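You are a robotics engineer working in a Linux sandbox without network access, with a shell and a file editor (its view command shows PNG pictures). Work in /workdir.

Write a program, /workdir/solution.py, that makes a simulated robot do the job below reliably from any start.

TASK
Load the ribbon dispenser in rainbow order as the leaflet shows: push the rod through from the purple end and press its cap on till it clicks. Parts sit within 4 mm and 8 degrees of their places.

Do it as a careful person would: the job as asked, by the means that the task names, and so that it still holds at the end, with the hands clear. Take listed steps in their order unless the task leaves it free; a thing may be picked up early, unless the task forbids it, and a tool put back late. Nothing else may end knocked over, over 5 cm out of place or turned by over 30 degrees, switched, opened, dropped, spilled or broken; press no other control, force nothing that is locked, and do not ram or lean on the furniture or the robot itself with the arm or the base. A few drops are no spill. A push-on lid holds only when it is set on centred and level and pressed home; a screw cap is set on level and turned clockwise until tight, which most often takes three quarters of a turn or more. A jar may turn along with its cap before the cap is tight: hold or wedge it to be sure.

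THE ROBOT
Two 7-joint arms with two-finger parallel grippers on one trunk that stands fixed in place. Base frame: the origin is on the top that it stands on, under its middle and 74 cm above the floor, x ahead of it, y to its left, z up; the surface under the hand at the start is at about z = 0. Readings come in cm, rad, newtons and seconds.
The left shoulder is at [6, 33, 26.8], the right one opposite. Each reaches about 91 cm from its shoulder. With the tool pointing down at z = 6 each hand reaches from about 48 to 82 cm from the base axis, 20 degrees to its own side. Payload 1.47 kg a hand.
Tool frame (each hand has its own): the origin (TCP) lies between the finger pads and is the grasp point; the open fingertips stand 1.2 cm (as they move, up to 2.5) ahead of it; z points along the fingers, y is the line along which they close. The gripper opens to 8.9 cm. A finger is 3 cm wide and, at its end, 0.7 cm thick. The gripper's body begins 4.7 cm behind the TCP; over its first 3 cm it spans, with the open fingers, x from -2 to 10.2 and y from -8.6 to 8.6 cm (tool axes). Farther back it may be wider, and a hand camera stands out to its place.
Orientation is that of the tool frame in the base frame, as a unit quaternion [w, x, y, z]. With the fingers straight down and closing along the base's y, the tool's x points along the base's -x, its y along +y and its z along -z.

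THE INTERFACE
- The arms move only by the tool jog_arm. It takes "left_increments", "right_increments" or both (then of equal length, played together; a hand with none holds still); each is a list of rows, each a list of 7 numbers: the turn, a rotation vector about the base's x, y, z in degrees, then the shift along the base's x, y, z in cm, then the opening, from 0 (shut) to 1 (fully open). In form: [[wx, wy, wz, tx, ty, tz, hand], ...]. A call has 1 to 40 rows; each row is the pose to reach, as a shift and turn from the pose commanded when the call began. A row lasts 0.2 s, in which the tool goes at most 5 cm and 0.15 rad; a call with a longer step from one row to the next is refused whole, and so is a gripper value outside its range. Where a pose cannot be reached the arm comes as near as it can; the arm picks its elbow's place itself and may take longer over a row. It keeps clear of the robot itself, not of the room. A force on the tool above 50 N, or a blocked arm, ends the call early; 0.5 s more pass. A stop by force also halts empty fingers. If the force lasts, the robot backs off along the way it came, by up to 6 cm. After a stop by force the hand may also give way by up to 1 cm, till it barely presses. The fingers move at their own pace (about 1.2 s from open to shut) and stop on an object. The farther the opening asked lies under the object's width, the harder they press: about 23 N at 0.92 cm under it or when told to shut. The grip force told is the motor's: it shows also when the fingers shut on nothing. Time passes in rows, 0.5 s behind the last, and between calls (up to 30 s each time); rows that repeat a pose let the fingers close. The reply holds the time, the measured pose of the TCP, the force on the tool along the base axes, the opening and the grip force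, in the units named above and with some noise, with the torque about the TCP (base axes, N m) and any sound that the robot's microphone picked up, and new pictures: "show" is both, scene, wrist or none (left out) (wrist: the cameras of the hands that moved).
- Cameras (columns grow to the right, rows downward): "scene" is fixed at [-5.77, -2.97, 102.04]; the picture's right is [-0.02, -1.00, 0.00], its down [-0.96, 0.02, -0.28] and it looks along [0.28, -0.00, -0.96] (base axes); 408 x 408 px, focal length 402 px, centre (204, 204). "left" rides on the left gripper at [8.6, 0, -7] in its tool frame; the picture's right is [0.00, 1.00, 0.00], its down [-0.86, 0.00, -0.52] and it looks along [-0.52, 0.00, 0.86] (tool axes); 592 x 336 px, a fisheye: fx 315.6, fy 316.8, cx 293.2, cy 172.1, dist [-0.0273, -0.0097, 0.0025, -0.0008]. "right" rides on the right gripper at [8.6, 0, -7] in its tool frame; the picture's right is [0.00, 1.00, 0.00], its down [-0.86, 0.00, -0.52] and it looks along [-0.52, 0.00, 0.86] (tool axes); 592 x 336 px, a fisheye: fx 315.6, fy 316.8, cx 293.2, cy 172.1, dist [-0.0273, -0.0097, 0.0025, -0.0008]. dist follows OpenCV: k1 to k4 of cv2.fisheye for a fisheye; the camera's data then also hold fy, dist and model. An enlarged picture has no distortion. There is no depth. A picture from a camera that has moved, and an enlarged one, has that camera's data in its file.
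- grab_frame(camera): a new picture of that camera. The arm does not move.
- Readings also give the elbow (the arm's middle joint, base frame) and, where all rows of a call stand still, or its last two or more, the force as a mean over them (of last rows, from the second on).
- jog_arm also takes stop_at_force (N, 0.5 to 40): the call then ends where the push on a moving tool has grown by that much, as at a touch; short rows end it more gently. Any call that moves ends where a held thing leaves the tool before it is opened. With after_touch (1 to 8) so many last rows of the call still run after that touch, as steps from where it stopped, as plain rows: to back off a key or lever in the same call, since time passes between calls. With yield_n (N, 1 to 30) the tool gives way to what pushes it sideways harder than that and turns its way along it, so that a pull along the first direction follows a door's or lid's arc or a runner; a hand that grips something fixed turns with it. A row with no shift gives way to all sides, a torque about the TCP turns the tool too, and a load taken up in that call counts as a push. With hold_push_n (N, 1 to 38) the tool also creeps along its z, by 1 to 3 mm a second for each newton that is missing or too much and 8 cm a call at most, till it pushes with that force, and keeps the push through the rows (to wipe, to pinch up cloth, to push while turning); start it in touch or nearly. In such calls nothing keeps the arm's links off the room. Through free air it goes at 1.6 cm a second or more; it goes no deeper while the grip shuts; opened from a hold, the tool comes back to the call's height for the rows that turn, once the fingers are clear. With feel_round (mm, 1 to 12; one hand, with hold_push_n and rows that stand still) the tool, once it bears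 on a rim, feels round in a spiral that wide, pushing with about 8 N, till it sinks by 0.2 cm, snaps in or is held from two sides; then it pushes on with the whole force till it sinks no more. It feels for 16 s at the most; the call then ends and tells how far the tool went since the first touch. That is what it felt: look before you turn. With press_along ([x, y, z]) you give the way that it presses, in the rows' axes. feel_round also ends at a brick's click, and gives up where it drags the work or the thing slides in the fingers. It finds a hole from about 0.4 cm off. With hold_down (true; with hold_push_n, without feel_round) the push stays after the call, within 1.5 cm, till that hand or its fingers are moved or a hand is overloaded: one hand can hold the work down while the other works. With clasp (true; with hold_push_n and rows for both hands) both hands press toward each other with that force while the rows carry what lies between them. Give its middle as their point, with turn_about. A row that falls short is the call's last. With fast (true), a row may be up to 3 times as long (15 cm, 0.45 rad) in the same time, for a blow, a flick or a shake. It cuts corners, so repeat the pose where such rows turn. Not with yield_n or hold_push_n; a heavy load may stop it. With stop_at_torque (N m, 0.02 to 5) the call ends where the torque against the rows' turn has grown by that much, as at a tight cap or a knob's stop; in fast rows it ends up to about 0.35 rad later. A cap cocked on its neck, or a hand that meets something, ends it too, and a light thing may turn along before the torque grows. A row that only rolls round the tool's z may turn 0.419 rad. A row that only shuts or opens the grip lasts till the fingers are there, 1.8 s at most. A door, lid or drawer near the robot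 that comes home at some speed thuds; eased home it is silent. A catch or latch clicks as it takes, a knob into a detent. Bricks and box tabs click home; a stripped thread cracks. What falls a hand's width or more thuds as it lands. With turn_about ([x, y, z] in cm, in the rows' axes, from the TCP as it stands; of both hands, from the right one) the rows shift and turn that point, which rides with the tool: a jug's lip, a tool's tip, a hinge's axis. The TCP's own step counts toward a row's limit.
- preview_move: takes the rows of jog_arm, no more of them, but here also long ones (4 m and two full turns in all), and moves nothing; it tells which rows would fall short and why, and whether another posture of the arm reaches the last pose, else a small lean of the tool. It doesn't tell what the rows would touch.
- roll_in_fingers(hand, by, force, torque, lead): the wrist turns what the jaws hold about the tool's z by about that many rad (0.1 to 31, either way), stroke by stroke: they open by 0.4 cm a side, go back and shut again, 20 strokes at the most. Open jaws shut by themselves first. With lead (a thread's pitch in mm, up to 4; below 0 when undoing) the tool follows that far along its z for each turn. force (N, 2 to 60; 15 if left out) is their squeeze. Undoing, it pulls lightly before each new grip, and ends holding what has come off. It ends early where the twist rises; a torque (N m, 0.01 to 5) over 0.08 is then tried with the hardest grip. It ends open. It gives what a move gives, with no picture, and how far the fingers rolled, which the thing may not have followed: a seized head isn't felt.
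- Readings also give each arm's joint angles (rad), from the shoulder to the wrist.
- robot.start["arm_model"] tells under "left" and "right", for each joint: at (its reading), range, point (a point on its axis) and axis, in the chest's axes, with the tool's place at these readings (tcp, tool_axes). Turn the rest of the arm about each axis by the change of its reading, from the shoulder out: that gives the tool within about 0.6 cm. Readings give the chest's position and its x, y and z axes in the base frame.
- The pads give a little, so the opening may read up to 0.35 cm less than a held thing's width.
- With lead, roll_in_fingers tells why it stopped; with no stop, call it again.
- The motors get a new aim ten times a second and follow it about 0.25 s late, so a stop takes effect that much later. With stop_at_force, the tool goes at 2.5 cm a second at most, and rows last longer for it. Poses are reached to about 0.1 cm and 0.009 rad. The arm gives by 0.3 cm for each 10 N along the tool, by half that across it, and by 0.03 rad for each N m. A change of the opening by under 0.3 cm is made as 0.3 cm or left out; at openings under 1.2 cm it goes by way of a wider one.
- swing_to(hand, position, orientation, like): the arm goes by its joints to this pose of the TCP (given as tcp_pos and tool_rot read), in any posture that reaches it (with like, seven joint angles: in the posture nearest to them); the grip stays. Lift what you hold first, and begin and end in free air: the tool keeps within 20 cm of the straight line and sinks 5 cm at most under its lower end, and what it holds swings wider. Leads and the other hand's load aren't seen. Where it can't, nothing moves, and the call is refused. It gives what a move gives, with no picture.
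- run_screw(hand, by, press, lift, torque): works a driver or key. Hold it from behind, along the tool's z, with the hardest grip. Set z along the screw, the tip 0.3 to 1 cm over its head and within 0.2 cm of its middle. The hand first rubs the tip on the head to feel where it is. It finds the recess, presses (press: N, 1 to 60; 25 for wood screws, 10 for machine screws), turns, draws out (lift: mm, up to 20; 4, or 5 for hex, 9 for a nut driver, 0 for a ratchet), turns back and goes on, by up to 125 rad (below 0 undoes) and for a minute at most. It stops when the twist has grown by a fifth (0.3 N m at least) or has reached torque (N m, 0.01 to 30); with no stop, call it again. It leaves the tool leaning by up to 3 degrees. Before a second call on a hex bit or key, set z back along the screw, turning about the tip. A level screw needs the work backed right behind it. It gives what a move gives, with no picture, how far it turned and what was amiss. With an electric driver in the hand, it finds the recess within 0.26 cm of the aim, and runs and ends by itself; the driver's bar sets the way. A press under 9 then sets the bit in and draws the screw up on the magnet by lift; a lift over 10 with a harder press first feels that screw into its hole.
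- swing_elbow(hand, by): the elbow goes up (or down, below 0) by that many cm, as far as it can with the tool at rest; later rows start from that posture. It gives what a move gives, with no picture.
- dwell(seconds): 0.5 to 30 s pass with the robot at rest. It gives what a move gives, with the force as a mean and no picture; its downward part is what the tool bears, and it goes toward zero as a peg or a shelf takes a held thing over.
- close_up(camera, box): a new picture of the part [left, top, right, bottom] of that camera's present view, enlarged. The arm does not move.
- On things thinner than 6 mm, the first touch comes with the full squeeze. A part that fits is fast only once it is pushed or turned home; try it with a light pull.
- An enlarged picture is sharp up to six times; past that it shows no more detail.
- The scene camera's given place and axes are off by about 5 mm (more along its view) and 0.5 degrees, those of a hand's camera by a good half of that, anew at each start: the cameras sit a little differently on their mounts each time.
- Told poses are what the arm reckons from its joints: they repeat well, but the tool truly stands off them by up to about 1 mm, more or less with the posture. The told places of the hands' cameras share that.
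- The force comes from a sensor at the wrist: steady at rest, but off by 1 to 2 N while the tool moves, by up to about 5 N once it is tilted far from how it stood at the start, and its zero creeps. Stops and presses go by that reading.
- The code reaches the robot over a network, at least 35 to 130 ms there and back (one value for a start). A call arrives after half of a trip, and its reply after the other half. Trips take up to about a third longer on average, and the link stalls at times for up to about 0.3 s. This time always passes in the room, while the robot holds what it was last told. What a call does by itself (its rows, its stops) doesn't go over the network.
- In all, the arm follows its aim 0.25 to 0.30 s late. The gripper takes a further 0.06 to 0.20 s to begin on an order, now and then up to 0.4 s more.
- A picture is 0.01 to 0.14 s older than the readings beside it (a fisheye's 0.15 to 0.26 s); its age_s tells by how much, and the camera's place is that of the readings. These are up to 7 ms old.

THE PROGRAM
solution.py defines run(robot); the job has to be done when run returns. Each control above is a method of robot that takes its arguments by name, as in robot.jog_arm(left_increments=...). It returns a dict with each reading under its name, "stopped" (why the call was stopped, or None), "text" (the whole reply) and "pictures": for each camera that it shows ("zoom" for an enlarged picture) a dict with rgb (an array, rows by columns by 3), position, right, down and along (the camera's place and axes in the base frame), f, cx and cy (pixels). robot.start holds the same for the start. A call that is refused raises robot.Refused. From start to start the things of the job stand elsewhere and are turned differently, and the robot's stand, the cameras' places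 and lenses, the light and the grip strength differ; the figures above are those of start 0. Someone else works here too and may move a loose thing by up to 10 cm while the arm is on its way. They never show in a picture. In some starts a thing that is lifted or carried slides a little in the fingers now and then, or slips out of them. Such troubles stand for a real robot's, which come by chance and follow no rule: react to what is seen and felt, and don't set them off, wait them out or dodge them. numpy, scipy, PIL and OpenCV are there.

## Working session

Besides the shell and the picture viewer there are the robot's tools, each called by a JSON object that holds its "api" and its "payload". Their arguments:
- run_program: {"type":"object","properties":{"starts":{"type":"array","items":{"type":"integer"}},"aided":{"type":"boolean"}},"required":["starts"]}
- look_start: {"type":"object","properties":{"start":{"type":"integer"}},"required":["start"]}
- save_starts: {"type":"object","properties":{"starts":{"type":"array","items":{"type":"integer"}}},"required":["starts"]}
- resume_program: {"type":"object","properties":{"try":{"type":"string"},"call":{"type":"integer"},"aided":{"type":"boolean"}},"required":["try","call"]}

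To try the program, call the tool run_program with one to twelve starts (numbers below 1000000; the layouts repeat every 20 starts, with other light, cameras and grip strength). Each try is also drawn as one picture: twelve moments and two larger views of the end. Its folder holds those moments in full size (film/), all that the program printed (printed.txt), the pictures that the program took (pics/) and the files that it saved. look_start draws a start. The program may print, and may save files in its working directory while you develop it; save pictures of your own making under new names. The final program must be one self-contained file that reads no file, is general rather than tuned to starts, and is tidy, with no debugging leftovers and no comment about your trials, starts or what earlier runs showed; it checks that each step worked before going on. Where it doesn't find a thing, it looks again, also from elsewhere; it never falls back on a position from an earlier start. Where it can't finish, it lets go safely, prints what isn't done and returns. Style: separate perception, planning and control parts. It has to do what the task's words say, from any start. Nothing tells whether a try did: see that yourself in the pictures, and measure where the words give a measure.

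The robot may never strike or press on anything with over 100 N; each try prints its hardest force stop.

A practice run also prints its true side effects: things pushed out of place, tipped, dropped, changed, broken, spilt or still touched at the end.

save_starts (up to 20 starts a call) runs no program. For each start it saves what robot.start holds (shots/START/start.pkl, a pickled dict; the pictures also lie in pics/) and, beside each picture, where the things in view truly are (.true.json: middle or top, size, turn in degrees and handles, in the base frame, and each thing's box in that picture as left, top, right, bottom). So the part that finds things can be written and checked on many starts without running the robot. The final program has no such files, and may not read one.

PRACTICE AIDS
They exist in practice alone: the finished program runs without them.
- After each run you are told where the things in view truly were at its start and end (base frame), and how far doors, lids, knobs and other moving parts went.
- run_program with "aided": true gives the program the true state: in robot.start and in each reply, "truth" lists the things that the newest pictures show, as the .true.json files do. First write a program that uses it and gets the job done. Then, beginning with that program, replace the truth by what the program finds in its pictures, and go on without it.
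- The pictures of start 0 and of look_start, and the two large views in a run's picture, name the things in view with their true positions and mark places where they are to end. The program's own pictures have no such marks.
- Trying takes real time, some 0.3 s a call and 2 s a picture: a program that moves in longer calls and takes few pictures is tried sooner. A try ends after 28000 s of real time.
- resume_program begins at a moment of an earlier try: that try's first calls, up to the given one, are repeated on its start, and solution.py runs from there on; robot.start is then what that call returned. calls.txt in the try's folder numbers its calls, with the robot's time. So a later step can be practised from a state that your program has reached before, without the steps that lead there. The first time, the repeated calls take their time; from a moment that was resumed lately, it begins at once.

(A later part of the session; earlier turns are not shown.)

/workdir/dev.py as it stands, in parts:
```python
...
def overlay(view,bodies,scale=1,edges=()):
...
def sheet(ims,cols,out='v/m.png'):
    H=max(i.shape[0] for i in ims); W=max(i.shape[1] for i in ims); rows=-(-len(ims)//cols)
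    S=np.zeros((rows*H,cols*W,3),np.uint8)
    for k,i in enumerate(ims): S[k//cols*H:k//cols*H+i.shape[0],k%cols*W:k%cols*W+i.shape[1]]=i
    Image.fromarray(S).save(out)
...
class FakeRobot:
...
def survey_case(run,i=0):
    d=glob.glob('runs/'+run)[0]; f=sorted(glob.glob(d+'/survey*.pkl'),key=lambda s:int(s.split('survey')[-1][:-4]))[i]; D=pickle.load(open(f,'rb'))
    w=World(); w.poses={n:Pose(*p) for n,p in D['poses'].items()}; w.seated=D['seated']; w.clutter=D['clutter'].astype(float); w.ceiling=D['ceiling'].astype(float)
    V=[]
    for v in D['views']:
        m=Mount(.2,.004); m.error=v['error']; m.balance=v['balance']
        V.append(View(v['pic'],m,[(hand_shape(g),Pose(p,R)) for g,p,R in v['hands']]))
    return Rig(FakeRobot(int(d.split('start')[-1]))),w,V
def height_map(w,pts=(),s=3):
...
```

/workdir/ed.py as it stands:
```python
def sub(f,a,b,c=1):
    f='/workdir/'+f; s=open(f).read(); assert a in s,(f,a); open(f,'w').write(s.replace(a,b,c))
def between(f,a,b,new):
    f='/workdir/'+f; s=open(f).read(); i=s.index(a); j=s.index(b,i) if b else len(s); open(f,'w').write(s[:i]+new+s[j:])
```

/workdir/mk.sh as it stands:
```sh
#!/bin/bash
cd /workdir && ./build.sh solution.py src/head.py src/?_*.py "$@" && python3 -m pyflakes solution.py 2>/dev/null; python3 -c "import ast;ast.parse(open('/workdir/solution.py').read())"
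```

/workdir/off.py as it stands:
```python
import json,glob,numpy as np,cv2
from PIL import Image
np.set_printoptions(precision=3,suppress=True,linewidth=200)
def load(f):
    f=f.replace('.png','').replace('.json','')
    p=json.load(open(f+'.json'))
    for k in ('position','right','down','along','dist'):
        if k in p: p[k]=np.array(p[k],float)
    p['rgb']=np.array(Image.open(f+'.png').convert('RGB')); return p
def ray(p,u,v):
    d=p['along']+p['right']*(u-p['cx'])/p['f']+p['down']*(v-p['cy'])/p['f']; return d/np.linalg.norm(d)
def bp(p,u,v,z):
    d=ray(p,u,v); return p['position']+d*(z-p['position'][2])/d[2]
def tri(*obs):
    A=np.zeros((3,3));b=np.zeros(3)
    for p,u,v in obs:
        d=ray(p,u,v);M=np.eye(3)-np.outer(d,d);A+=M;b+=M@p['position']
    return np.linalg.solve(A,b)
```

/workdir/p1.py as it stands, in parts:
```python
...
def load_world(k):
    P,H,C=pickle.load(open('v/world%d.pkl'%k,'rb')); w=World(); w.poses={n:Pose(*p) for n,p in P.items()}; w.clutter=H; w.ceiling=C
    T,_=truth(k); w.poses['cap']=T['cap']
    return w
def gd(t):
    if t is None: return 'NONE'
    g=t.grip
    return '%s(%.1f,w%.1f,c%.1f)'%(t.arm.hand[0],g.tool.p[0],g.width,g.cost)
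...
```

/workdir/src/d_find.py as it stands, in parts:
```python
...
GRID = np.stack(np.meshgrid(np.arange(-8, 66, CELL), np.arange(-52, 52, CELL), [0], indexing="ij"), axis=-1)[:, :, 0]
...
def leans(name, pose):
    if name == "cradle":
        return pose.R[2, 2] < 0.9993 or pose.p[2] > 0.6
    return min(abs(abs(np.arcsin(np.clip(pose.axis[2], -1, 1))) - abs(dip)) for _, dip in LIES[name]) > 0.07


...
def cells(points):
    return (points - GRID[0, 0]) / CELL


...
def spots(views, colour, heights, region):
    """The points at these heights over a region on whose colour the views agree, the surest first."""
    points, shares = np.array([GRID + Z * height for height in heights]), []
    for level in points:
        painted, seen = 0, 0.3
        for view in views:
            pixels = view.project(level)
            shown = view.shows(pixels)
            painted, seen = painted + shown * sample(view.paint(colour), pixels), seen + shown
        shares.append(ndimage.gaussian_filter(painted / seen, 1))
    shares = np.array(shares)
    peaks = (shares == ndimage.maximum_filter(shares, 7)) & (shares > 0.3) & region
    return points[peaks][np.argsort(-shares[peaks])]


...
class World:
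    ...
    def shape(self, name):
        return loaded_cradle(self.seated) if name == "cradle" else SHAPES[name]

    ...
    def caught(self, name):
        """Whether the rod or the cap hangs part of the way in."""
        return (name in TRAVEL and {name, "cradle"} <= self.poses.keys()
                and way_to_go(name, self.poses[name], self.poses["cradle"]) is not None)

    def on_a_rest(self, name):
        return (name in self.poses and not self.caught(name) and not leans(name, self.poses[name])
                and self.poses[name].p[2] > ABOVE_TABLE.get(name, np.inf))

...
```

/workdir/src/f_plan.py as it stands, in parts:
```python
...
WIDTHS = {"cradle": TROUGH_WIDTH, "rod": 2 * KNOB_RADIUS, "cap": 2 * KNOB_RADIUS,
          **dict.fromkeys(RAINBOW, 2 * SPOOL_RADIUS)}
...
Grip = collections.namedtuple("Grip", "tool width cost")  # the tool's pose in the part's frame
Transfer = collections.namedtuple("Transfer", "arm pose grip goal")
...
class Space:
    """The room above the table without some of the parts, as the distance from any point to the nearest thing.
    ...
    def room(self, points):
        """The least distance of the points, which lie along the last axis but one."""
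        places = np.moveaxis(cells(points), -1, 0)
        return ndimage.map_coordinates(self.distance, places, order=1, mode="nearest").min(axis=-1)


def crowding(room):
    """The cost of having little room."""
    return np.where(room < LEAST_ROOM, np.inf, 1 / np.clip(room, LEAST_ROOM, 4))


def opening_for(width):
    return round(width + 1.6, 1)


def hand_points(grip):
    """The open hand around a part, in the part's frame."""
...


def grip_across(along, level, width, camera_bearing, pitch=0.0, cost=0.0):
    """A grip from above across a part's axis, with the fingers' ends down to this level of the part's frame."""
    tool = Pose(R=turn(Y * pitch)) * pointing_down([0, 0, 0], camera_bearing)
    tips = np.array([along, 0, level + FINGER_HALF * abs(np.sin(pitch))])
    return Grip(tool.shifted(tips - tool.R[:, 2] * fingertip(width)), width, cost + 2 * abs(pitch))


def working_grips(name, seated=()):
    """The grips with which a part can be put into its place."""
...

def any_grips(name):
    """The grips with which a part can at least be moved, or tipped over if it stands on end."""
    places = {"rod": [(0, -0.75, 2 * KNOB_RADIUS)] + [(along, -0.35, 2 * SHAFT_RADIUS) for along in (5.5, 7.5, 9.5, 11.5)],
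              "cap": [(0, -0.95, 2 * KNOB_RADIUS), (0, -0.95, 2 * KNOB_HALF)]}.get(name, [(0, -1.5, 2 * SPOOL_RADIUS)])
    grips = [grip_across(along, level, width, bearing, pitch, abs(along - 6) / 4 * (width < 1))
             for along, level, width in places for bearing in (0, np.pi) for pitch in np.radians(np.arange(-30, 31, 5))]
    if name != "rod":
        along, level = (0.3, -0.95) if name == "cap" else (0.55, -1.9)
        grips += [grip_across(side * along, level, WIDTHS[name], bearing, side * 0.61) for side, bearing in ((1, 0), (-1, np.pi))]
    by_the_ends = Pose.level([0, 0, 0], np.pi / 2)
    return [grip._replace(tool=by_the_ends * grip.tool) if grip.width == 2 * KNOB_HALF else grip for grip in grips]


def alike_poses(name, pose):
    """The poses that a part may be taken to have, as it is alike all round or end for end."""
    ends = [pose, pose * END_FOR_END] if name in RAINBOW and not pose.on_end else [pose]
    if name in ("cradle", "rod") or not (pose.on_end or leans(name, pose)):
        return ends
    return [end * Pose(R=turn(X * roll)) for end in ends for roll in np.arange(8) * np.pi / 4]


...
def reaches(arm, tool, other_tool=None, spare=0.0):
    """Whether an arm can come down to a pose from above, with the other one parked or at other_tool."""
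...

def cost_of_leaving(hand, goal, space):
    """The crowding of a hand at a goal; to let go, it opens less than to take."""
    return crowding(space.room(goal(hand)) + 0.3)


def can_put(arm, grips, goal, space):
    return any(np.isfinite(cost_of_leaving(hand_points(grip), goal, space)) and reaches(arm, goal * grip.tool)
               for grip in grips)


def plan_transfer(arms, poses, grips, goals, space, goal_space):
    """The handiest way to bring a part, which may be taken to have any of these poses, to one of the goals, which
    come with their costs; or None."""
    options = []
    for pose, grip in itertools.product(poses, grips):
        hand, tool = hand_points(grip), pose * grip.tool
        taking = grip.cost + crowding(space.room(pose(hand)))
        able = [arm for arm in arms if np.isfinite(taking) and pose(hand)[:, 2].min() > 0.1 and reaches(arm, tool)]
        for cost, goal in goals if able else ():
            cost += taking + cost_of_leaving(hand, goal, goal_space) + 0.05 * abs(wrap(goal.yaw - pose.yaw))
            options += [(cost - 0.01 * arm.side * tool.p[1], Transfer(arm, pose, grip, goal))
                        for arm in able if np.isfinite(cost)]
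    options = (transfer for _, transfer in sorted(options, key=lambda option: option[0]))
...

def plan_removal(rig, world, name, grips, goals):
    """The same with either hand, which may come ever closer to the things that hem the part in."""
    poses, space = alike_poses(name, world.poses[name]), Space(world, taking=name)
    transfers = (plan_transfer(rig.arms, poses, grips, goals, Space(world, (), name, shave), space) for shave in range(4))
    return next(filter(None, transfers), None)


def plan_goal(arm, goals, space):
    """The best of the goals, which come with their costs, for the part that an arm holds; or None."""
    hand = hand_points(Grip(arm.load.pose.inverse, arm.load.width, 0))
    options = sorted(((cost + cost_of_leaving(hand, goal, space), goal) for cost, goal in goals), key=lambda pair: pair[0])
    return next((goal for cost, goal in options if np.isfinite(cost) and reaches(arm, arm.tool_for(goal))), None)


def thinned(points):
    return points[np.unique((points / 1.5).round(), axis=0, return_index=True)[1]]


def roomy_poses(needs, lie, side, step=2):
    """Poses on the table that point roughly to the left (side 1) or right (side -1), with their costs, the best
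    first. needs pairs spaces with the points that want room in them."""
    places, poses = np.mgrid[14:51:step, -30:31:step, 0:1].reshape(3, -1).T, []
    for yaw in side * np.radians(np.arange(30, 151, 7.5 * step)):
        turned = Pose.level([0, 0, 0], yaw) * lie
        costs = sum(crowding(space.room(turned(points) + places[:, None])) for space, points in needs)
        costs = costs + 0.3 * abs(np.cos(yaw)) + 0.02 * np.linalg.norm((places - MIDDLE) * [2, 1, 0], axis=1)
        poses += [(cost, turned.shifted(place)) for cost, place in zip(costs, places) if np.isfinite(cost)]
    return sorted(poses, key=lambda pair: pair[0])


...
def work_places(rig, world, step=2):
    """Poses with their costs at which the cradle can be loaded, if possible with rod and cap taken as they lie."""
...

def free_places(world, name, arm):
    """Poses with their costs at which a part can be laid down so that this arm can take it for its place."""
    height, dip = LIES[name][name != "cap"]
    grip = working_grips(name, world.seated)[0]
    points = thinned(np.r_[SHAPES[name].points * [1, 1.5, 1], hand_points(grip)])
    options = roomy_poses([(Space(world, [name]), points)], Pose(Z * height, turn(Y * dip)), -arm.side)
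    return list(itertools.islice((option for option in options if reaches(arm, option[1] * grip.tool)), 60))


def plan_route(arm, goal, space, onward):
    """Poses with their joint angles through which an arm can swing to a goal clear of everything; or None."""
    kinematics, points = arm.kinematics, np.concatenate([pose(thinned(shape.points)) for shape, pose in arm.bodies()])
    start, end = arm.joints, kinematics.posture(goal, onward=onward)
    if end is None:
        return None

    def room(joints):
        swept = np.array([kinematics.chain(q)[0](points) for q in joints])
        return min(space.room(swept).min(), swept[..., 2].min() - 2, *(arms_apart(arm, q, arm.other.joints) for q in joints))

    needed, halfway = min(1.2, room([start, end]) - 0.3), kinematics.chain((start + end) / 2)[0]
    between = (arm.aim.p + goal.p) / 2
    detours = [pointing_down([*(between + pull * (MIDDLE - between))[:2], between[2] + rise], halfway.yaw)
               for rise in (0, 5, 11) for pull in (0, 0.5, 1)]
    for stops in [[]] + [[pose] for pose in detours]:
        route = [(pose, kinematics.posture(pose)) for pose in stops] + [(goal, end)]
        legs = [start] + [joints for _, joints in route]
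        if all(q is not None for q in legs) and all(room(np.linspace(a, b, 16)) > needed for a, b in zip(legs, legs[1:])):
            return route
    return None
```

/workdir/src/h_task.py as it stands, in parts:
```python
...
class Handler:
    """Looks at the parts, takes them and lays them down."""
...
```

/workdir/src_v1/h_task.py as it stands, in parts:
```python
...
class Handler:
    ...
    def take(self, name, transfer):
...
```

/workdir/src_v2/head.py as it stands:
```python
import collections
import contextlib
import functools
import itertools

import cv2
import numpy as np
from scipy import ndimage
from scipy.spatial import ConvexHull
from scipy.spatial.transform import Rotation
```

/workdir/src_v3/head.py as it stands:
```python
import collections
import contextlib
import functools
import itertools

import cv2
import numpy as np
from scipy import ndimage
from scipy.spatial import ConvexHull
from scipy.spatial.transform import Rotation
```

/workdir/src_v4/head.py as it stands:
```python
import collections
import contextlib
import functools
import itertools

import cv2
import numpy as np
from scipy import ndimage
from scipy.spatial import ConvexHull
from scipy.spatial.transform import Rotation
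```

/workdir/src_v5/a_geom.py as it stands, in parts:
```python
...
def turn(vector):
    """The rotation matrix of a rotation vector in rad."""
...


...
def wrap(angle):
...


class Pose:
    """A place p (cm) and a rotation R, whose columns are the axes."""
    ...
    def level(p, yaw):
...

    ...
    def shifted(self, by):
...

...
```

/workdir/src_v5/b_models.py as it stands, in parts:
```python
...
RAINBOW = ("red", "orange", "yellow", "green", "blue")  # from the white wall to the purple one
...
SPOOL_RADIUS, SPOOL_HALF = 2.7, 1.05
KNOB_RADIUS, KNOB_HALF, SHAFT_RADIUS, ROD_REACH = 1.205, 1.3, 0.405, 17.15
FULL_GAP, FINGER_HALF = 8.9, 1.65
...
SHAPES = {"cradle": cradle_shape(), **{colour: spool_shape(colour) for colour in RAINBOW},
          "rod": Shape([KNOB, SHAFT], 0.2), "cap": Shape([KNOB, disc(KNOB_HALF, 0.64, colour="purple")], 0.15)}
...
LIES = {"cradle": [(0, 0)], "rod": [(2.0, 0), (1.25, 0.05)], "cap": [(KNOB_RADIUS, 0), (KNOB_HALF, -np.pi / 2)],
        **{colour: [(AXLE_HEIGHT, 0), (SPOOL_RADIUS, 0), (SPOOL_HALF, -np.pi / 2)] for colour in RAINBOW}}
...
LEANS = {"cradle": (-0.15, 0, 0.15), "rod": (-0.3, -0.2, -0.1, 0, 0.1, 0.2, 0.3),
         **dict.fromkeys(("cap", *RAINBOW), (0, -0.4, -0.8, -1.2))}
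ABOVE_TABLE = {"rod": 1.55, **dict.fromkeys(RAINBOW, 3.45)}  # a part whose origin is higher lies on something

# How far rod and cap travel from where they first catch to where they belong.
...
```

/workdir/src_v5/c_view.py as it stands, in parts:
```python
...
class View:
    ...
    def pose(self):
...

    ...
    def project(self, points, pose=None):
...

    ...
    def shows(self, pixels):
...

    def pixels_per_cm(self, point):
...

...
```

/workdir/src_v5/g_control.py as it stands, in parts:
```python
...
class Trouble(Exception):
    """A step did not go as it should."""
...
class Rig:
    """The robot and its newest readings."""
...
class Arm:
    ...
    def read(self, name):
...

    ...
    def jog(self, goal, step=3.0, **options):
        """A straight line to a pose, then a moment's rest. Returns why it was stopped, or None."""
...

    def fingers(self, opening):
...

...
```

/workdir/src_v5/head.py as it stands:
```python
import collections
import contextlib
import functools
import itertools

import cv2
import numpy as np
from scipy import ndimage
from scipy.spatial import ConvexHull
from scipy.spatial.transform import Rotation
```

```bash
cd /workdir; cat v/a.txt v/b.txt | cut -c1-190; ps aux | grep p1.py | head -3; uptime
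```

```text
0 46 cradle r(-4.0,w6.0,c1.0) n60 37s | 42,6,105 room 3.2 4.0 | rrrrr | rod ok | cap ok
1 230 cradle r(0.0,w6.0,c0.0) n21 190s | 33,-20,135 room 3.6 1.6 | lllll | rod reloc 60 r(7.9,w0.8,c0.7) | cap reloc 60 r(0.0,w2.6,c0.0)
2 31 stay | lllll | rod reloc 60 r(0.0,w2.4,c0.0) | cap ok
3 91 cradle r(0.0,w6.0,c0.0) n48 71s | 38,-22,75 room 4.2 3.4 | llllr | rod ok | cap ok
4 90 cradle l(0.0,w6.0,c0.0) n19 64s | 42,22,-75 room 3.2 1.2 | lrllr | rod ok | cap reloc 60 l(0.0,w2.4,c0.0)
5 88 cradle l(0.0,w6.0,c0.0) n60 60s | 34,-8,90 room 4.2 4.0 | llllr | rod reloc 60 r(5.7,w0.8,c0.3) | cap ok
6 72 cradle l(2.5,w6.0,c1.0) n38 45s | 28,-20,90 room 7.3 3.6 | llllr | rod reloc 60 r(5.5,w0.8,c0.1) | cap reloc 60 l(0.4,w2.4,c0.3)
7 45 cradle r(0.0,w6.0,c0.0) n47 33s | 30,-18,90 room 5.4 1.9 | lllll | rod ok | cap ok
8 13 stay | rrllr | rod ok | cap ok
9 55 cradle r(0.0,w6.0,c0.0) n27 35s | 30,-12,75 room 6.1 2.5 | lllll | rod ok | cap reloc 60 l(0.0,w2.6,c0.9)
10 52 cradle l(0.0,w6.0,c0.0) n12 38s | 34,20,-135 room 3.1 1.9 | rrlrr | rod ok | cap reloc 60 r(0.0,w2.6,c0.0)
11 62 cradle r(0.0,w6.0,c0.0) n45 47s | 30,-18,90 room 5.8 4.1 | rlllr | rod ok | cap ok
12 50 cradle l(0.0,w6.0,c0.0) n31 40s | 42,22,-90 room 2.2 2.4 | lrllr | rod ok | cap reloc 60 r(0.7,w2.4,c0.5)
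13 336 cradle r(0.0,w6.0,c0.0) n24 319s | 32,-20,135 room 3.7 1.2 | llllr | rod ok | cap ok
14 78 cradle r(0.0,w6.0,c0.0) n41 64s | 30,-26,90 room 5.1 3.5 | rrllr | rod ok | cap ok
15 308 cradle r(0.0,w6.0,c0.0) n29 291s | 32,-21,135 room 6.8 1.9 | llllr | rod ok | cap ok
16 65 cradle r(0.0,w6.0,c0.0) n22 51s | 42,-28,105 room 2.2 1.7 | rlrlr | rod ok | cap ok
17 76 cradle l(0.0,w6.0,c0.0) n60 61s | 32,-8,90 room 3.2 3.1 | llllr | rod ok | cap ok
18 64 cradle l(0.0,w6.0,c0.0) n38 51s | 30,22,-90 room 8.3 2.8 | rrrrr | rod reloc 60 r(5.9,w0.8,c0.5) | cap reloc 60 l(0.0,w2.6,c0.0)
agent     7568  0.0  0.0   4320  2652 ?        S    19:24   0:00 grep p1.py
 19:24:27 up  9:42,  0 users,  load average: 1.02, 1.36, 1.66
```

```bash
cd /workdir; cat > q11.py <<'E'
exec(open('p1.py').read().split("if __name__")[0])
import cProfile,pstats
k=int(sys.argv[1]); rig=Rig(FakeRobot(k)); w=load_world(k)
pr=cProfile.Profile(); pr.enable(); g=work_places(rig,w); t=plan_removal(rig,w,'cradle',working_grips('cradle'),g); pr.disable()
print(len(g),gd(t),t.goal); pstats.Stats(pr).sort_stats('cumtime').print_stats(22)
E
OMP_NUM_THREADS=1 python3 q11.py 9 | cut -c1-150 | head -40; tail -n1 v/b.txt
```

```text
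27 r(0.0,w6.0,c0.0) [30.00 -12.00 0.00] heading 75.0 slope 0.0
         2168542 function calls (2168249 primitive calls) in 15.415 seconds

   Ordered by: cumulative time
   List reduced from 219 to 22 due to restriction <22>

   ncalls  tottime  percall  cumtime  percall filename:lineno(function)
        1    0.001    0.001   13.856   13.856 src/f_plan.py:243(work_places)
  677/674    0.001    0.000    8.565    0.013 {built-in method builtins.sum}
        2    0.016    0.008    8.553    4.277 src/f_plan.py:180(roomy_poses)
       54    0.376    0.007    8.534    0.158 src/f_plan.py:186(<genexpr>)
      769    0.005    0.000    8.291    0.011 src/f_plan.py:41(room)
      769    7.643    0.010    7.643    0.010 {built-in method scipy.ndimage._nd_image.geometric_transform}
  453/172    0.001    0.000    4.203    0.024 {built-in method builtins.all}
      375    0.004    0.000    4.193    0.011 src/f_plan.py:126(reaches)
       29    0.001    0.000    3.734    0.129 src/f_plan.py:252(<genexpr>)
      116    0.004    0.000    3.733    0.032 src/f_plan.py:219(both_reach)
      909    0.032    0.000    3.536    0.004 src/e_kin.py:55(posture)
     2546    0.334    0.000    3.429    0.001 src/e_kin.py:37(reach)
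      963    0.004    0.000    3.080    0.003 src/f_plan.py:133(<genexpr>)
     8047    0.699    0.000    2.356    0.000 src/e_kin.py:27(chain)
      963    0.002    0.000    2.302    0.002 src/f_plan.py:131(<genexpr>)
        6    0.049    0.008    2.176    0.363 src/f_plan.py:28(__init__)
        7    1.650    0.236    1.650    0.236 {built-in method scipy.ndimage._nd_image.euclidean_feature_transform}
        1    0.000    0.000    1.562    1.562 src/f_plan.py:162(plan_removal)
      6/5    0.000    0.000    1.201    0.240 {built-in method builtins.next}
        2    0.000    0.000    1.194    0.597 src/f_plan.py:165(<genexpr>)


19 24 cradle l(0.5,w6.0,c0.5) n15 19s | 30,-26,90 room 2.2 0.8 | rrlrr | rod ok | cap ok
```

```bash
cd /workdir; cat > t_drop.py <<'E'
_D={'todo':None}
def _travel(self,arm,goal,onward=None,_t=Handler.travel):
    if _D['todo'] is None:
        _D['rng']=rng=np.random.default_rng(int(self.rig.robot.start['pictures']['left']['rgb'].sum())%100000)
        _D['todo']=list(rng.choice(RAINBOW,2,replace=False))+[rng.choice(['cap','rod'])]
        print('DROPS',_D['todo'])
    if arm.load and arm.load.name in _D['todo']:
        _D['todo'].remove(arm.load.name); share=_D['rng'].uniform(0.05,0.95)
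        arm.jog(arm.aim.shifted((goal.p-arm.aim.p)*share))
        print('DROP',arm.load.name,arm.pose*arm.load.pose)
        arm.fingers(arm.load.width+0.6); arm.fingers(0)
        raise Trouble('dropped')
    return _t(self,arm,goal,onward)
Handler.travel=_travel
E
./mk.sh t_debug.py t_drop.py; cat build.sh pr.sh
```

```text
#!/bin/bash
# usage: build.sh out files...
out=$1; shift
python3 - "$out" "$@" <<'PY'
import sys
open(sys.argv[1],'w').write('\n\n\n'.join(open(f).read().strip('\n') for f in sys.argv[2:])+'\n')
PY
#!/bin/bash
# usage: pr.sh run_start [grep -v pattern]
grep -v "^   [a-z]* \[" /workdir/runs/$1*/log.txt | sed -e 's/stopped in row \([0-9]*\) ([a-z]* hand): the force on the tool changed.*/STOP\1/' -e 's/heading/h/; s/slope/s/; s/jog_arm //' | cut -c1-180
```

{"api": "run_program", "payload": {"starts": [40,42,48,47], "aided": true}}

```text
start 40: the program ran to its end; ended at 777 s after 333 calls; force stops 0; side effects: none; picture: runs/031_start40/film.png
truly, at the start (base frame, cm): dispenser cradle middle [12.1, -6.5, 2.9], turned 72.0 degrees; red ribbon spool middle [40.8, -21.3, 4.2], turned 33.0 degrees; orange ribbon spool middle [32.4, -8.1, 4.2], turned 33.0 degrees; yellow ribbon spool middle [43.7, -25.6, 4.2], turned 33.0 degrees; green ribbon spool middle [35.2, -12.5, 4.2], turned 33.0 degrees; blue ribbon spool middle [38.0, -16.9, 4.2], turned 33.0 degrees; wooden rod middle [22.8, -17.8, 2.0], turned 84.0 degrees; purple end cap middle [30.8, 6.4, 1.2], turned 89.0 degrees; leaflet middle [62.0, -5.7, 13.3], turned -92.0 degrees; spool rest middle [38.0, -16.9, 1.8], turned -57.0 degrees; letter o block middle [43.9, -54.0, 1.4], turned -94.0 degrees; letter a block middle [43.5, -48.8, 1.4], turned -87.0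 degrees; letter k block middle [43.5, -59.2, 1.4], turned -90.0 degrees; thumb nut middle [29.0, -48.5, 0.6], turned 0.0 degrees; stamp mount middle [33.5, -67.0, 2.0], turned -90.0 degrees; rod rest middle [22.8, -18.1, 1.1], turned -96.0 degrees
truly, at the end (base frame, cm): dispenser cradle middle [42.1, 5.9, 2.9], turned 105.0 degrees; red ribbon spool middle [41.7, -7.3, 2.7], turned 34.0 degrees; orange ribbon spool middle [32.4, -8.2, 4.2], turned -145.0 degrees; yellow ribbon spool middle [43.6, -25.7, 4.2], turned -148.0 degrees; green ribbon spool middle [35.2, -12.5, 4.2], turned 29.0 degrees; blue ribbon spool middle [38.0, -16.9, 4.2], turned -140.0 degrees; wooden rod middle [22.8, -17.8, 2.0], turned 84.0 degrees; purple end cap middle [30.8, 6.4, 1.2], turned 89.0 degrees; letter a block middle [43.5, -48.8, 1.4], turned -87.0 degrees; letter o block middle [43.9, -54.0, 1.4], turned -94.0 degrees; thumb nut middle [29.0, -48.5, 0.6], turned 0.0 degrees; letter k block middle [43.5, -59.2, 1.4], turned -90.0 degrees; spool rest middle [38.0, -16.9, 1.8], turned -57.0 degrees; leaflet middle [60.9, -67.0, 13.3], turned -90.0 degrees; rod rest middle [22.8, -18.1, 1.1], turned -96.0 degrees; stamp mount middle [33.5, -67.0, 2.0], turned -90.0 degrees
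#0 DROPS [np.str_('orange'), np.str_('red'), np.str_('cap')]
#65 DROP red [41.61 -7.13 11.48] heading 123.1 slope 2.5
#67 Trouble: dropped.
#93 Trouble: no hand can take the red.
#117 Trouble: no hand can take the red.
#141 Trouble: no hand can take the red.
#165 Trouble: no hand can take the red.
#189 Trouble: no hand can take the red.
#213 Trouble: no hand can take the red.
#237 Trouble: no hand can take the red.
#261 Trouble: no hand can take the red.
#285 Trouble: no hand can take the red.
#309 Trouble: no hand can take the red.
#333 Trouble: no hand can take the red.
#333 Not done: putting in red, orange, yellow, green, blue, rod, cap

start 42: the program ran to its end; ended at 747 s after 313 calls; force stops 0; side effects: none; picture: runs/031_start42/film.png
truly, at the start (base frame, cm): dispenser cradle middle [34.2, 16.4, 2.9], turned -94.0 degrees; red ribbon spool middle [45.0, 10.6, 4.2], turned -4.0 degrees; orange ribbon spool middle [45.9, 26.2, 4.2], turned -4.0 degrees; yellow ribbon spool middle [44.6, 5.4, 4.2], turned -4.0 degrees; green ribbon spool middle [45.6, 21.0, 4.2], turned -4.0 degrees; blue ribbon spool middle [45.3, 15.8, 4.2], turned -4.0 degrees; wooden rod middle [16.8, 14.9, 2.0], turned 88.0 degrees; purple end cap middle [35.8, 29.8, 1.2], turned 71.0 degrees; leaflet middle [62.7, 10.6, 13.3], turned -90.0 degrees; spool rest middle [45.3, 15.8, 1.8], turned -94.0 degrees; letter a block middle [43.5, -28.8, 1.4], turned -87.0 degrees
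truly, at the end (base frame, cm): dispenser cradle middle [34.2, 16.4, 2.9], turned -94.0 degrees; red ribbon spool middle [39.6, 14.0, 3.6], turned 177.0 degrees; orange ribbon spool middle [45.9, 26.1, 4.2], turned -4.0 degrees; yellow ribbon spool middle [44.6, 5.4, 4.2], turned 8.0 degrees; green ribbon spool middle [45.6, 21.0, 4.2], turned -4.0 degrees; blue ribbon spool middle [45.2, 15.8, 4.2], turned -4.0 degrees; wooden rod middle [16.8, 14.9, 2.0], turned 88.0 degrees; purple end cap middle [35.8, 29.8, 1.2], turned 71.0 degrees; leaflet middle [60.9, -47.0, 13.3], turned -90.0 degrees; letter k block middle [43.5, -39.2, 1.4], turned -90.0 degrees; letter o block middle [43.9, -34.0, 1.4], turned -94.0 degrees; letter a block middle [43.5, -28.8, 1.4], turned -87.0 degrees; stamp mount middle [33.5, -47.0, 2.0], turned -90.0 degrees; spool rest middle [45.2, 15.8, 1.8], turned -94.0 degrees; thumb nut middle [29.0, -28.5, 0.6], turned 0.0 degrees; metal frame middle [23.7, -47.0, 1.4], turned -90.0 degrees
#0 DROPS [np.str_('yellow'), np.str_('red'), np.str_('cap')]
#45 DROP red [39.29 13.91 11.52] heading -93.8 slope 0.2
#47 Trouble: dropped.
#73 Trouble: no hand can take the red.
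#97 Trouble: no hand can take the red.
#121 Trouble: no hand can take the red.
#145 Trouble: no hand can take the red.
#169 Trouble: no hand can take the red.
#193 Trouble: no hand can take the red.
#217 Trouble: no hand can take the red.
#241 Trouble: no hand can take the red.
#265 Trouble: no hand can take the red.
#289 Trouble: no hand can take the red.
#313 Trouble: no hand can take the red.
#313 Not done: putting in red, orange, yellow, green, blue, rod, cap

start 48: the program ran to its end; ended at 802 s after 339 calls; force stops 0; side effects: none; picture: runs/031_start48/film.png
truly, at the start (base frame, cm): dispenser cradle middle [33.3, 7.2, 2.9], turned -90.0 degrees; red ribbon spool middle [45.0, -5.9, 4.2], turned 2.0 degrees; orange ribbon spool middle [44.4, 9.7, 4.2], turned 2.0 degrees; yellow ribbon spool middle [45.2, -11.1, 4.2], turned 2.0 degrees; green ribbon spool middle [44.6, 4.5, 4.2], turned 2.0 degrees; blue ribbon spool middle [44.8, -0.7, 4.2], turned 2.0 degrees; wooden rod middle [32.6, -13.2, 2.0], turned 86.0 degrees; purple end cap middle [30.2, 24.2, 1.2], turned 101.0 degrees; rod rest middle [32.5, -13.6, 1.1], turned -94.0 degrees; leaflet middle [60.8, 3.4, 13.3], turned -89.0 degrees; spool rest middle [44.8, -0.7, 1.8], turned -88.0 degrees; letter a block middle [43.5, -38.8, 1.4], turned -87.0 degrees; thumb nut middle [29.0, -38.5, 0.6], turned 0.0 degrees
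truly, at the end (base frame, cm): dispenser cradle middle [33.3, 7.2, 2.9], turned -90.0 degrees; red ribbon spool middle [33.2, 12.4, 4.2], turned 0.0 degrees; orange ribbon spool middle [44.5, 9.7, 4.2], turned 2.0 degrees; yellow ribbon spool middle [45.3, -11.1, 4.2], turned 2.0 degrees; green ribbon spool middle [44.7, 4.5, 4.2], turned 2.0 degrees; blue ribbon spool middle [39.0, 3.3, 3.0], turned 66.0 degrees; wooden rod middle [32.6, -13.2, 2.0], turned 86.0 degrees; purple end cap middle [30.2, 24.2, 1.2], turned 101.0 degrees; letter a block middle [43.5, -38.8, 1.4], turned -87.0 degrees; letter o block middle [43.9, -44.0, 1.4], turned -94.0 degrees; letter k block middle [43.5, -49.2, 1.4], turned -90.0 degrees; leaflet middle [60.9, -57.0, 13.3], turned -90.0 degrees; thumb nut middle [29.0, -38.5, 0.6], turned 0.0 degrees; stamp mount middle [33.5, -57.0, 2.0], turned -90.0 degrees; metal frame middle [23.7, -57.0, 1.4], turned -90.0 degrees; rod rest middle [32.5, -13.6, 1.1], turned -94.0 degrees
#0 DROPS [np.str_('green'), np.str_('blue'), np.str_('cap')]
#71 DROP blue [37.50 4.76 11.65] heading 92.2 slope 0.2
#73 Trouble: dropped.
#99 Trouble: no hand can take the blue.
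#123 Trouble: no hand can take the blue.
#147 Trouble: no hand can take the blue.
#171 Trouble: no hand can take the blue.
#195 Trouble: no hand can take the blue.
#219 Trouble: no hand can take the blue.
#243 Trouble: no hand can take the blue.
#267 Trouble: no hand can take the blue.
#291 Trouble: no hand can take the blue.
#315 Trouble: no hand can take the blue.
#339 Trouble: no hand can take the blue.
#339 Not done: putting in orange, yellow, green, blue, rod, cap

start 47: the program ran to its end; ended at 1648 s after 665 calls; force stops 0; side effects: none; picture: runs/031_start47/film.png
truly, at the start (base frame, cm): dispenser cradle middle [38.0, -17.8, 2.9], turned -15.0 degrees; red ribbon spool middle [40.0, 8.0, 4.2], turned -15.0 degrees; orange ribbon spool middle [44.0, 23.1, 4.2], turned -15.0 degrees; yellow ribbon spool middle [38.6, 3.0, 4.2], turned -15.0 degrees; green ribbon spool middle [42.7, 18.1, 4.2], turned -15.0 degrees; blue ribbon spool middle [41.3, 13.0, 4.2], turned -15.0 degrees; wooden rod middle [24.7, 3.1, 2.0], turned 56.0 degrees; purple end cap middle [31.2, 15.5, 1.2], turned 83.0 degrees; leaflet middle [62.4, 2.2, 13.3], turned -89.0 degrees; spool rest middle [41.3, 13.0, 1.8], turned -105.0 degrees; letter a block middle [43.5, -38.8, 1.4], turned -87.0 degrees; rod rest middle [24.5, 2.8, 1.1], turned -124.0 degrees; thumb nut middle [29.0, -38.5, 0.6], turned 0.0 degrees; letter o block middle [43.9, -44.0, 1.4], turned -94.0 degrees; letter k block middle [43.5, -49.2, 1.4], turned -90.0 degrees
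truly, at the end (base frame, cm): dispenser cradle middle [30.0, -21.9, 2.9], turned 90.0 degrees; red ribbon spool middle [39.6, 7.8, 4.7], turned -103.0 degrees; orange ribbon spool middle [44.0, 23.1, 4.2], turned -15.0 degrees; yellow ribbon spool middle [38.6, 3.0, 4.2], turned 157.0 degrees; green ribbon spool middle [42.6, 18.1, 4.2], turned -12.0 degrees; blue ribbon spool middle [41.3, 13.0, 4.2], turned -8.0 degrees; wooden rod middle [24.7, 3.1, 2.0], turned 56.0 degrees; purple end cap middle [31.2, 15.5, 1.2], turned 83.0 degrees; letter a block middle [43.5, -38.8, 1.4], turned -87.0 degrees; letter o block middle [43.9, -44.0, 1.4], turned -94.0 degrees; letter k block middle [43.5, -49.2, 1.4], turned -90.0 degrees; leaflet middle [60.9, -57.0, 13.3], turned -90.0 degrees; thumb nut middle [29.0, -38.5, 0.6], turned 0.0 degrees; spool rest middle [41.3, 13.0, 1.8], turned -105.0 degrees; stamp mount middle [33.5, -57.0, 2.0], turned -90.0 degrees; metal frame middle [23.7, -57.0, 1.4], turned -90.0 degrees
#0 DROPS [np.str_('red'), np.str_('yellow'), np.str_('cap')]
#67 DROP red [38.83 4.57 11.30] heading 74.8 slope 0.1
#69 Trouble: dropped.
#125 Trouble: not found: red.
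#179 Trouble: not found: red.
#233 Trouble: not found: red.
#287 Trouble: not found: red.
#341 Trouble: not found: red.
#395 Trouble: not found: red.
#449 Trouble: not found: red.
#503 Trouble: not found: red.
#557 Trouble: not found: red.
#611 Trouble: not found: red.
#665 Trouble: not found: red.
#665 Not done: putting in red, orange, yellow, green, blue, rod, cap
```

```bash
cd /workdir; cat > q12.py <<'E'
exec(open('dev.py').read())
ims=[]
for a in sys.argv[1:]:
    run,i,name,*at=a.split(':'); rig,w,V=survey_case(run,int(i)); p=w.poses.get(name); print(a,p)
    c=p.p if p else np.array([float(x) for x in at[0].split(',')])
    best=sorted(V,key=lambda v:-float(v.shows(v.project([c]))[0])*v.pixels_per_cm(c))[:3]
    for v in best:
        im=overlay(v,[(SHAPES[name],p)] if p else [],3); x,y=((v.project(c)+.5)*3).astype(int); im=np.pad(im,((200,200),(200,200),(0,0)))
        ims.append(im[y+30:y+370,x+30:x+370])
    hm=height_map(w,s=8); x,y=(hm.shape[1]-cells(c)[1]*8).astype(int),(hm.shape[0]-cells(c)[0]*8).astype(int); hm=np.pad(hm,((200,200),(200,200),(0,0))); ims.append(hm[y+30:y+370,x+30:x+370])
sheet(ims,4)
E
python3 q12.py 031_start40:1:red 031_start42:1:red 031_start48:1:blue 031_start47:1:red:39.6,7.8,4.7
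```

```text
031_start40:1:red [41.70 -7.29 2.49] heading 124.0 slope 0.8
031_start42:1:red [39.59 13.79 3.66] heading 84.2 slope -0.8
031_start48:1:blue [39.15 2.99 2.80] heading 88.9 slope 3.0
031_start47:1:red:39.6,7.8,4.7 None
```

View /workdir/v/m.png

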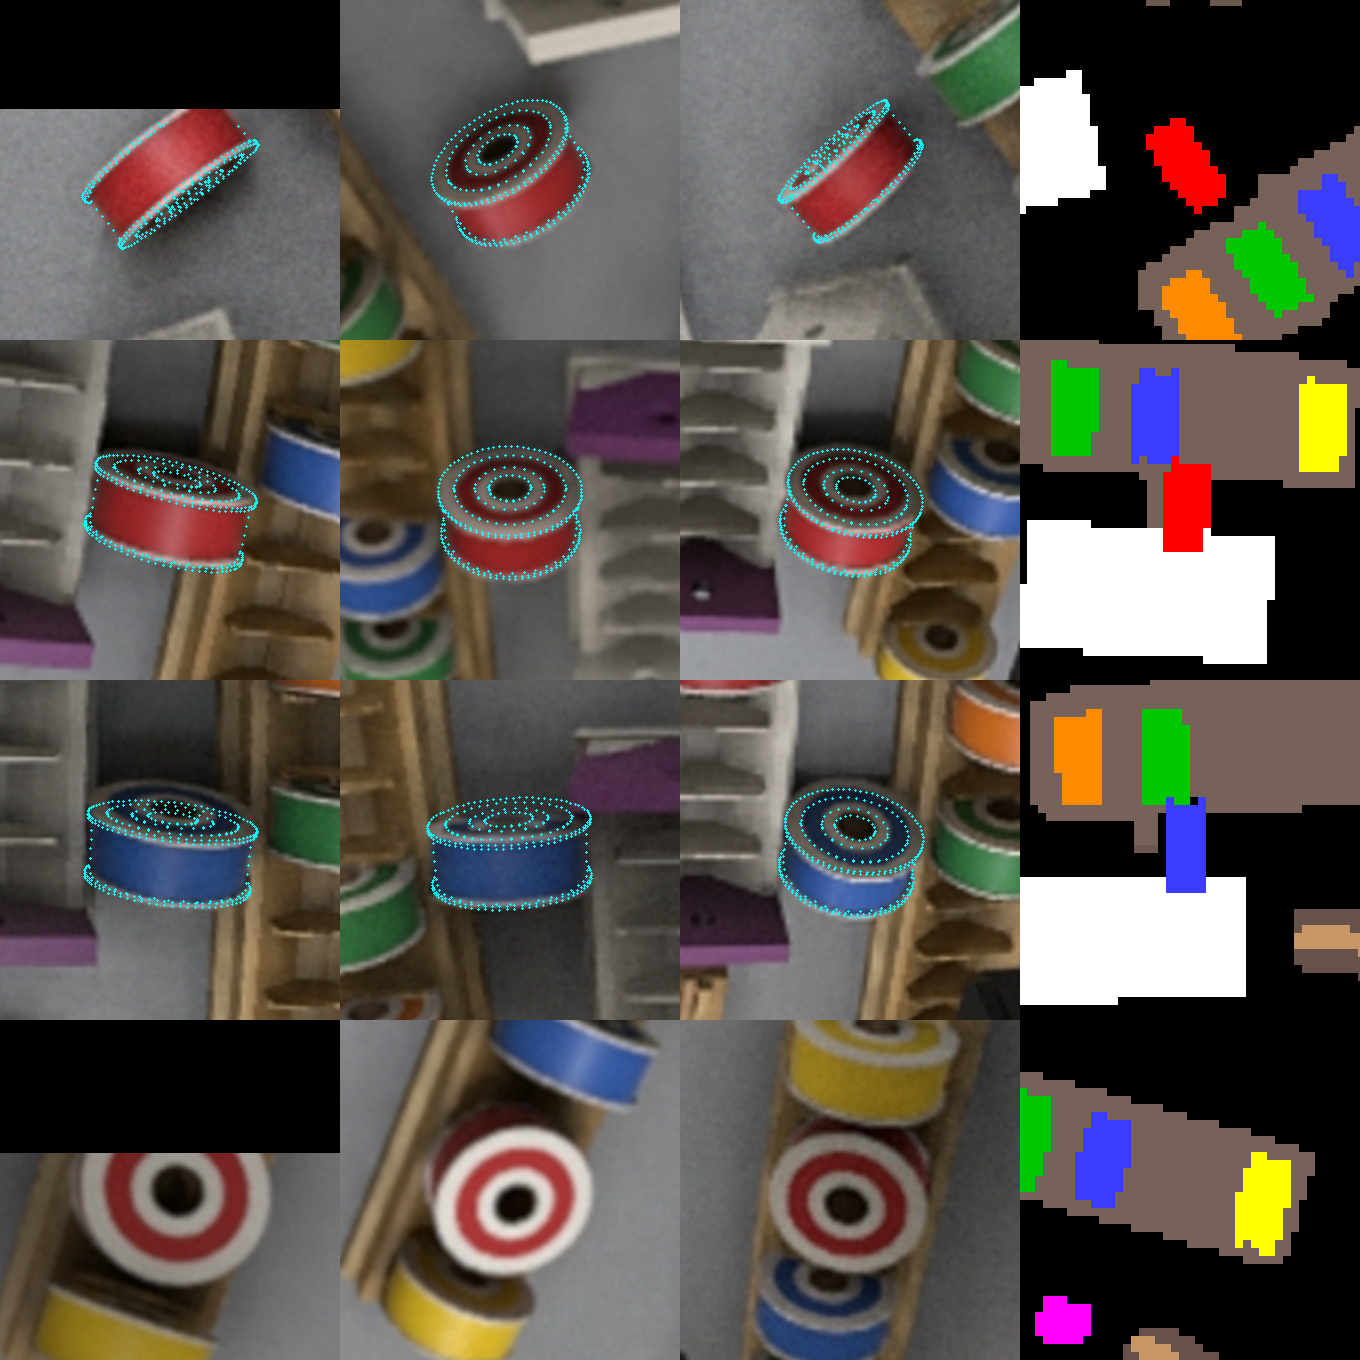

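```bash
cd /workdir; cp -r src src_v6; python3 - <<'E'
from ed import *
f='src/b_models.py'
sub(f,'''(0, -0.4, -0.8, -1.2))}
ABOVE_TABLE = {"rod": 1.55, **dict.fromkeys(RAINBOW, 3.45)}  # a part whose origin is higher lies on something
''','''(0, -0.3, -0.6, -0.9, -1.2, -1.45))}
''')
f='src/d_find.py'
sub(f,'''    points, shares = np.array([GRID + Z * height for height in heights]), []
''','''    points, shares = np.array([GRID + Z * height for height in heights]), []
    blur, least = (2.6, 0.12) if colour in RAINBOW else (1, 0.3)  # a spool's face shows its colour as a ring
''')
sub(f,'gaussian_filter(painted / seen, 1)','gaussian_filter(painted / seen, blur)')
sub(f,'(shares > 0.3) & region','(shares > least) & region')
sub(f,'''        return (name in self.poses and not self.caught(name) and not leans(name, self.poses[name])
                and self.poses[name].p[2] > ABOVE_TABLE.get(name, np.inf))''','''        return (name in (*RAINBOW, "rod") and name in self.poses and not leans(name, self.poses[name])
                and abs(self.poses[name].p[2] - LIES[name][0][0]) < 0.45)''')

f='src/f_plan.py'
sub(f,'''def grip_across(''','''def cost_of_hand(grip, pose, space, allowance=0.0):
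    """The crowding of the open hand around a part at a pose; it has to be clear of the table and not too flat."""
    points, steepness = pose(hand_points(grip)), -(pose * grip.tool).R[2, 2]
    if points[:, 2].min() < 0.1 or steepness < 0.55:
        return np.inf
    return crowding(space.room(points) + allowance) + np.arccos(min(steepness, 1))


def cost_of_leaving(grip, goal, space):
    """To let go, a hand opens less than to take."""
    return cost_of_hand(grip, goal, space, 0.3)


def grip_across(''')
sub(f,', width, cost + 2 * abs(pitch))',', width, cost)')
between(f,'def any_grips','def alike_poses','''def any_grips(name):
    """The grips with which a part can at least be moved, or tipped over if it stands on end."""
    slants = list(itertools.product((0, np.pi), np.radians(np.arange(-30, 31, 5))))
    if name == "rod":
        return [grip_across(0, -0.75, WIDTHS[name], *slant) for slant in slants] + [
            grip_across(along, -0.35, 2 * SHAFT_RADIUS, *slant, abs(along - 6) / 4)
            for along in (5.5, 7.5, 9.5, 11.5) for slant in slants]
    radius, half, levels = (KNOB_RADIUS, KNOB_HALF, [-0.95]) if name == "cap" else (SPOOL_RADIUS, SPOOL_HALF, [-1.5, 0.9])
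    grips = [grip_across(0, levels[0], 2 * radius, *slant) for slant in slants]
    by_the_faces = [grip_across(0, level, 2 * half, *slant, max(level, 0)) for level in levels for slant in slants]
    grips += [grip._replace(tool=Pose.level([0, 0, 0], np.pi / 2) * grip.tool) for grip in by_the_faces]
    for pitch, side, bearing in itertools.product(np.radians([35, 45, 55, 70, 90]), (1, -1), (0, np.pi)):
        along = FINGER_HALF * np.cos(pitch) - half + 0.25
        depth = min(2 * FINGER_HALF * np.sin(pitch), radius - 0.25) if pitch < 1 else FINGER_HALF + 0.5 * np.cos(pitch)
        grips.append(grip_across(side * along, -depth, 2 * radius, bearing, side * pitch))
    return grips


''')
between(f,'def cost_of_leaving(hand','def plan_removal','''def can_put(arm, grips, goal, space):
    return any(np.isfinite(cost_of_leaving(grip, goal, space)) and reaches(arm, goal * grip.tool) for grip in grips)


def plan_transfer(arms, poses, grips, goals, space, goal_space):
    """The handiest way to bring a part, which may be taken to have any of these poses, to one of the goals, which
    come with their costs; or None."""
    options, can_reach = [], functools.cache(lambda arm, pose, grip: reaches(arm, pose * grip.tool))
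    for grip in grips:
        takes = finite((grip.cost + cost_of_hand(grip, pose, space), pose) for pose in poses)
        puts = finite((cost + cost_of_leaving(grip, goal, goal_space), goal) for cost, goal in goals if takes)
        options += [(taking + leaving + 0.05 * abs(wrap(goal.yaw - pose.yaw)) - 0.01 * arm.side * pose.p[1],
                     Transfer(arm, pose, grip, goal)) for taking, pose in takes for leaving, goal in puts for arm in arms]
    return next((t for _, t in finite(options) if can_reach(t.arm, t.pose, t.grip) and can_reach(t.arm, t.goal, t.grip)), None)


''')
between(f,'''    hand = hand_points(Grip(arm.load''','def thinned','''    grip = Grip(arm.load.pose.inverse, arm.load.width, 0)
    options = finite((cost + cost_of_leaving(grip, goal, space), goal) for cost, goal in goals)
    return next((goal for _, goal in options if reaches(arm, goal * grip.tool)), None)


''')
sub(f,'''def opening_for(''','''def finite(options):
    """Of things that come with their costs, those that can be done, the cheapest first."""
    return sorted((option for option in options if np.isfinite(option[0])), key=lambda option: option[0])


def opening_for(''')
sub(f,'''for cost, place in zip(costs, places) if np.isfinite(cost)]
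    return sorted(poses, key=lambda pair: pair[0])''','''for cost, place in zip(costs, places) if np.isfinite(cost)]
    return finite(poses)''')
between(f,'def free_places','def plan_route','''def free_places(world, name, arm):
    """Poses with their costs at which a part can be laid down so that this arm can take it for its place; or, as a
    last resort, stood on end so that it can tip it over."""
    grip, space = working_grips(name, world.seated)[0], Space(world, [name])
    lies = [(0, LIES[name][name != "cap"], grip)]
    if name != "rod":
        height, dip = LIES[name][-1]
        lies += [(4, (height, side * dip), tipping_grip(name, side, np.pi * (side < 0), 0.61)) for side in (1, -1)]
    places = []
    for extra, (height, dip), grip in lies:
        points = thinned(np.r_[SHAPES[name].points * [1, 1.5, 1], hand_points(grip)])
        options = roomy_poses([(space, points)], Pose(Z * height, turn(Y * dip)), -arm.side * np.sign(dip or -1) * -1)
        places += itertools.islice(((cost + extra, pose) for cost, pose in options if reaches(arm, pose * grip.tool)), 60)
    return places


''')
E
sed -n '/^def any_grips/,/^def alike/p' src/f_plan.py
```

```text
def any_grips(name):
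    """The grips with which a part can at least be moved, or tipped over if it stands on end."""
    slants = list(itertools.product((0, np.pi), np.radians(np.arange(-30, 31, 5))))
    if name == "rod":
        return [grip_across(0, -0.75, WIDTHS[name], *slant) for slant in slants] + [
            grip_across(along, -0.35, 2 * SHAFT_RADIUS, *slant, abs(along - 6) / 4)
            for along in (5.5, 7.5, 9.5, 11.5) for slant in slants]
    radius, half, levels = (KNOB_RADIUS, KNOB_HALF, [-0.95]) if name == "cap" else (SPOOL_RADIUS, SPOOL_HALF, [-1.5, 0.9])
    grips = [grip_across(0, levels[0], 2 * radius, *slant) for slant in slants]
    by_the_faces = [grip_across(0, level, 2 * half, *slant, max(level, 0)) for level in levels for slant in slants]
    grips += [grip._replace(tool=Pose.level([0, 0, 0], np.pi / 2) * grip.tool) for grip in by_the_faces]
    for pitch, side, bearing in itertools.product(np.radians([35, 45, 55, 70, 90]), (1, -1), (0, np.pi)):
        along = FINGER_HALF * np.cos(pitch) - half + 0.25
        depth = min(2 * FINGER_HALF * np.sin(pitch), radius - 0.25) if pitch < 1 else FINGER_HALF + 0.5 * np.cos(pitch)
        grips.append(grip_across(side * along, -depth, 2 * radius, bearing, side * pitch))
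    return grips


def alike_poses(name, pose):
```

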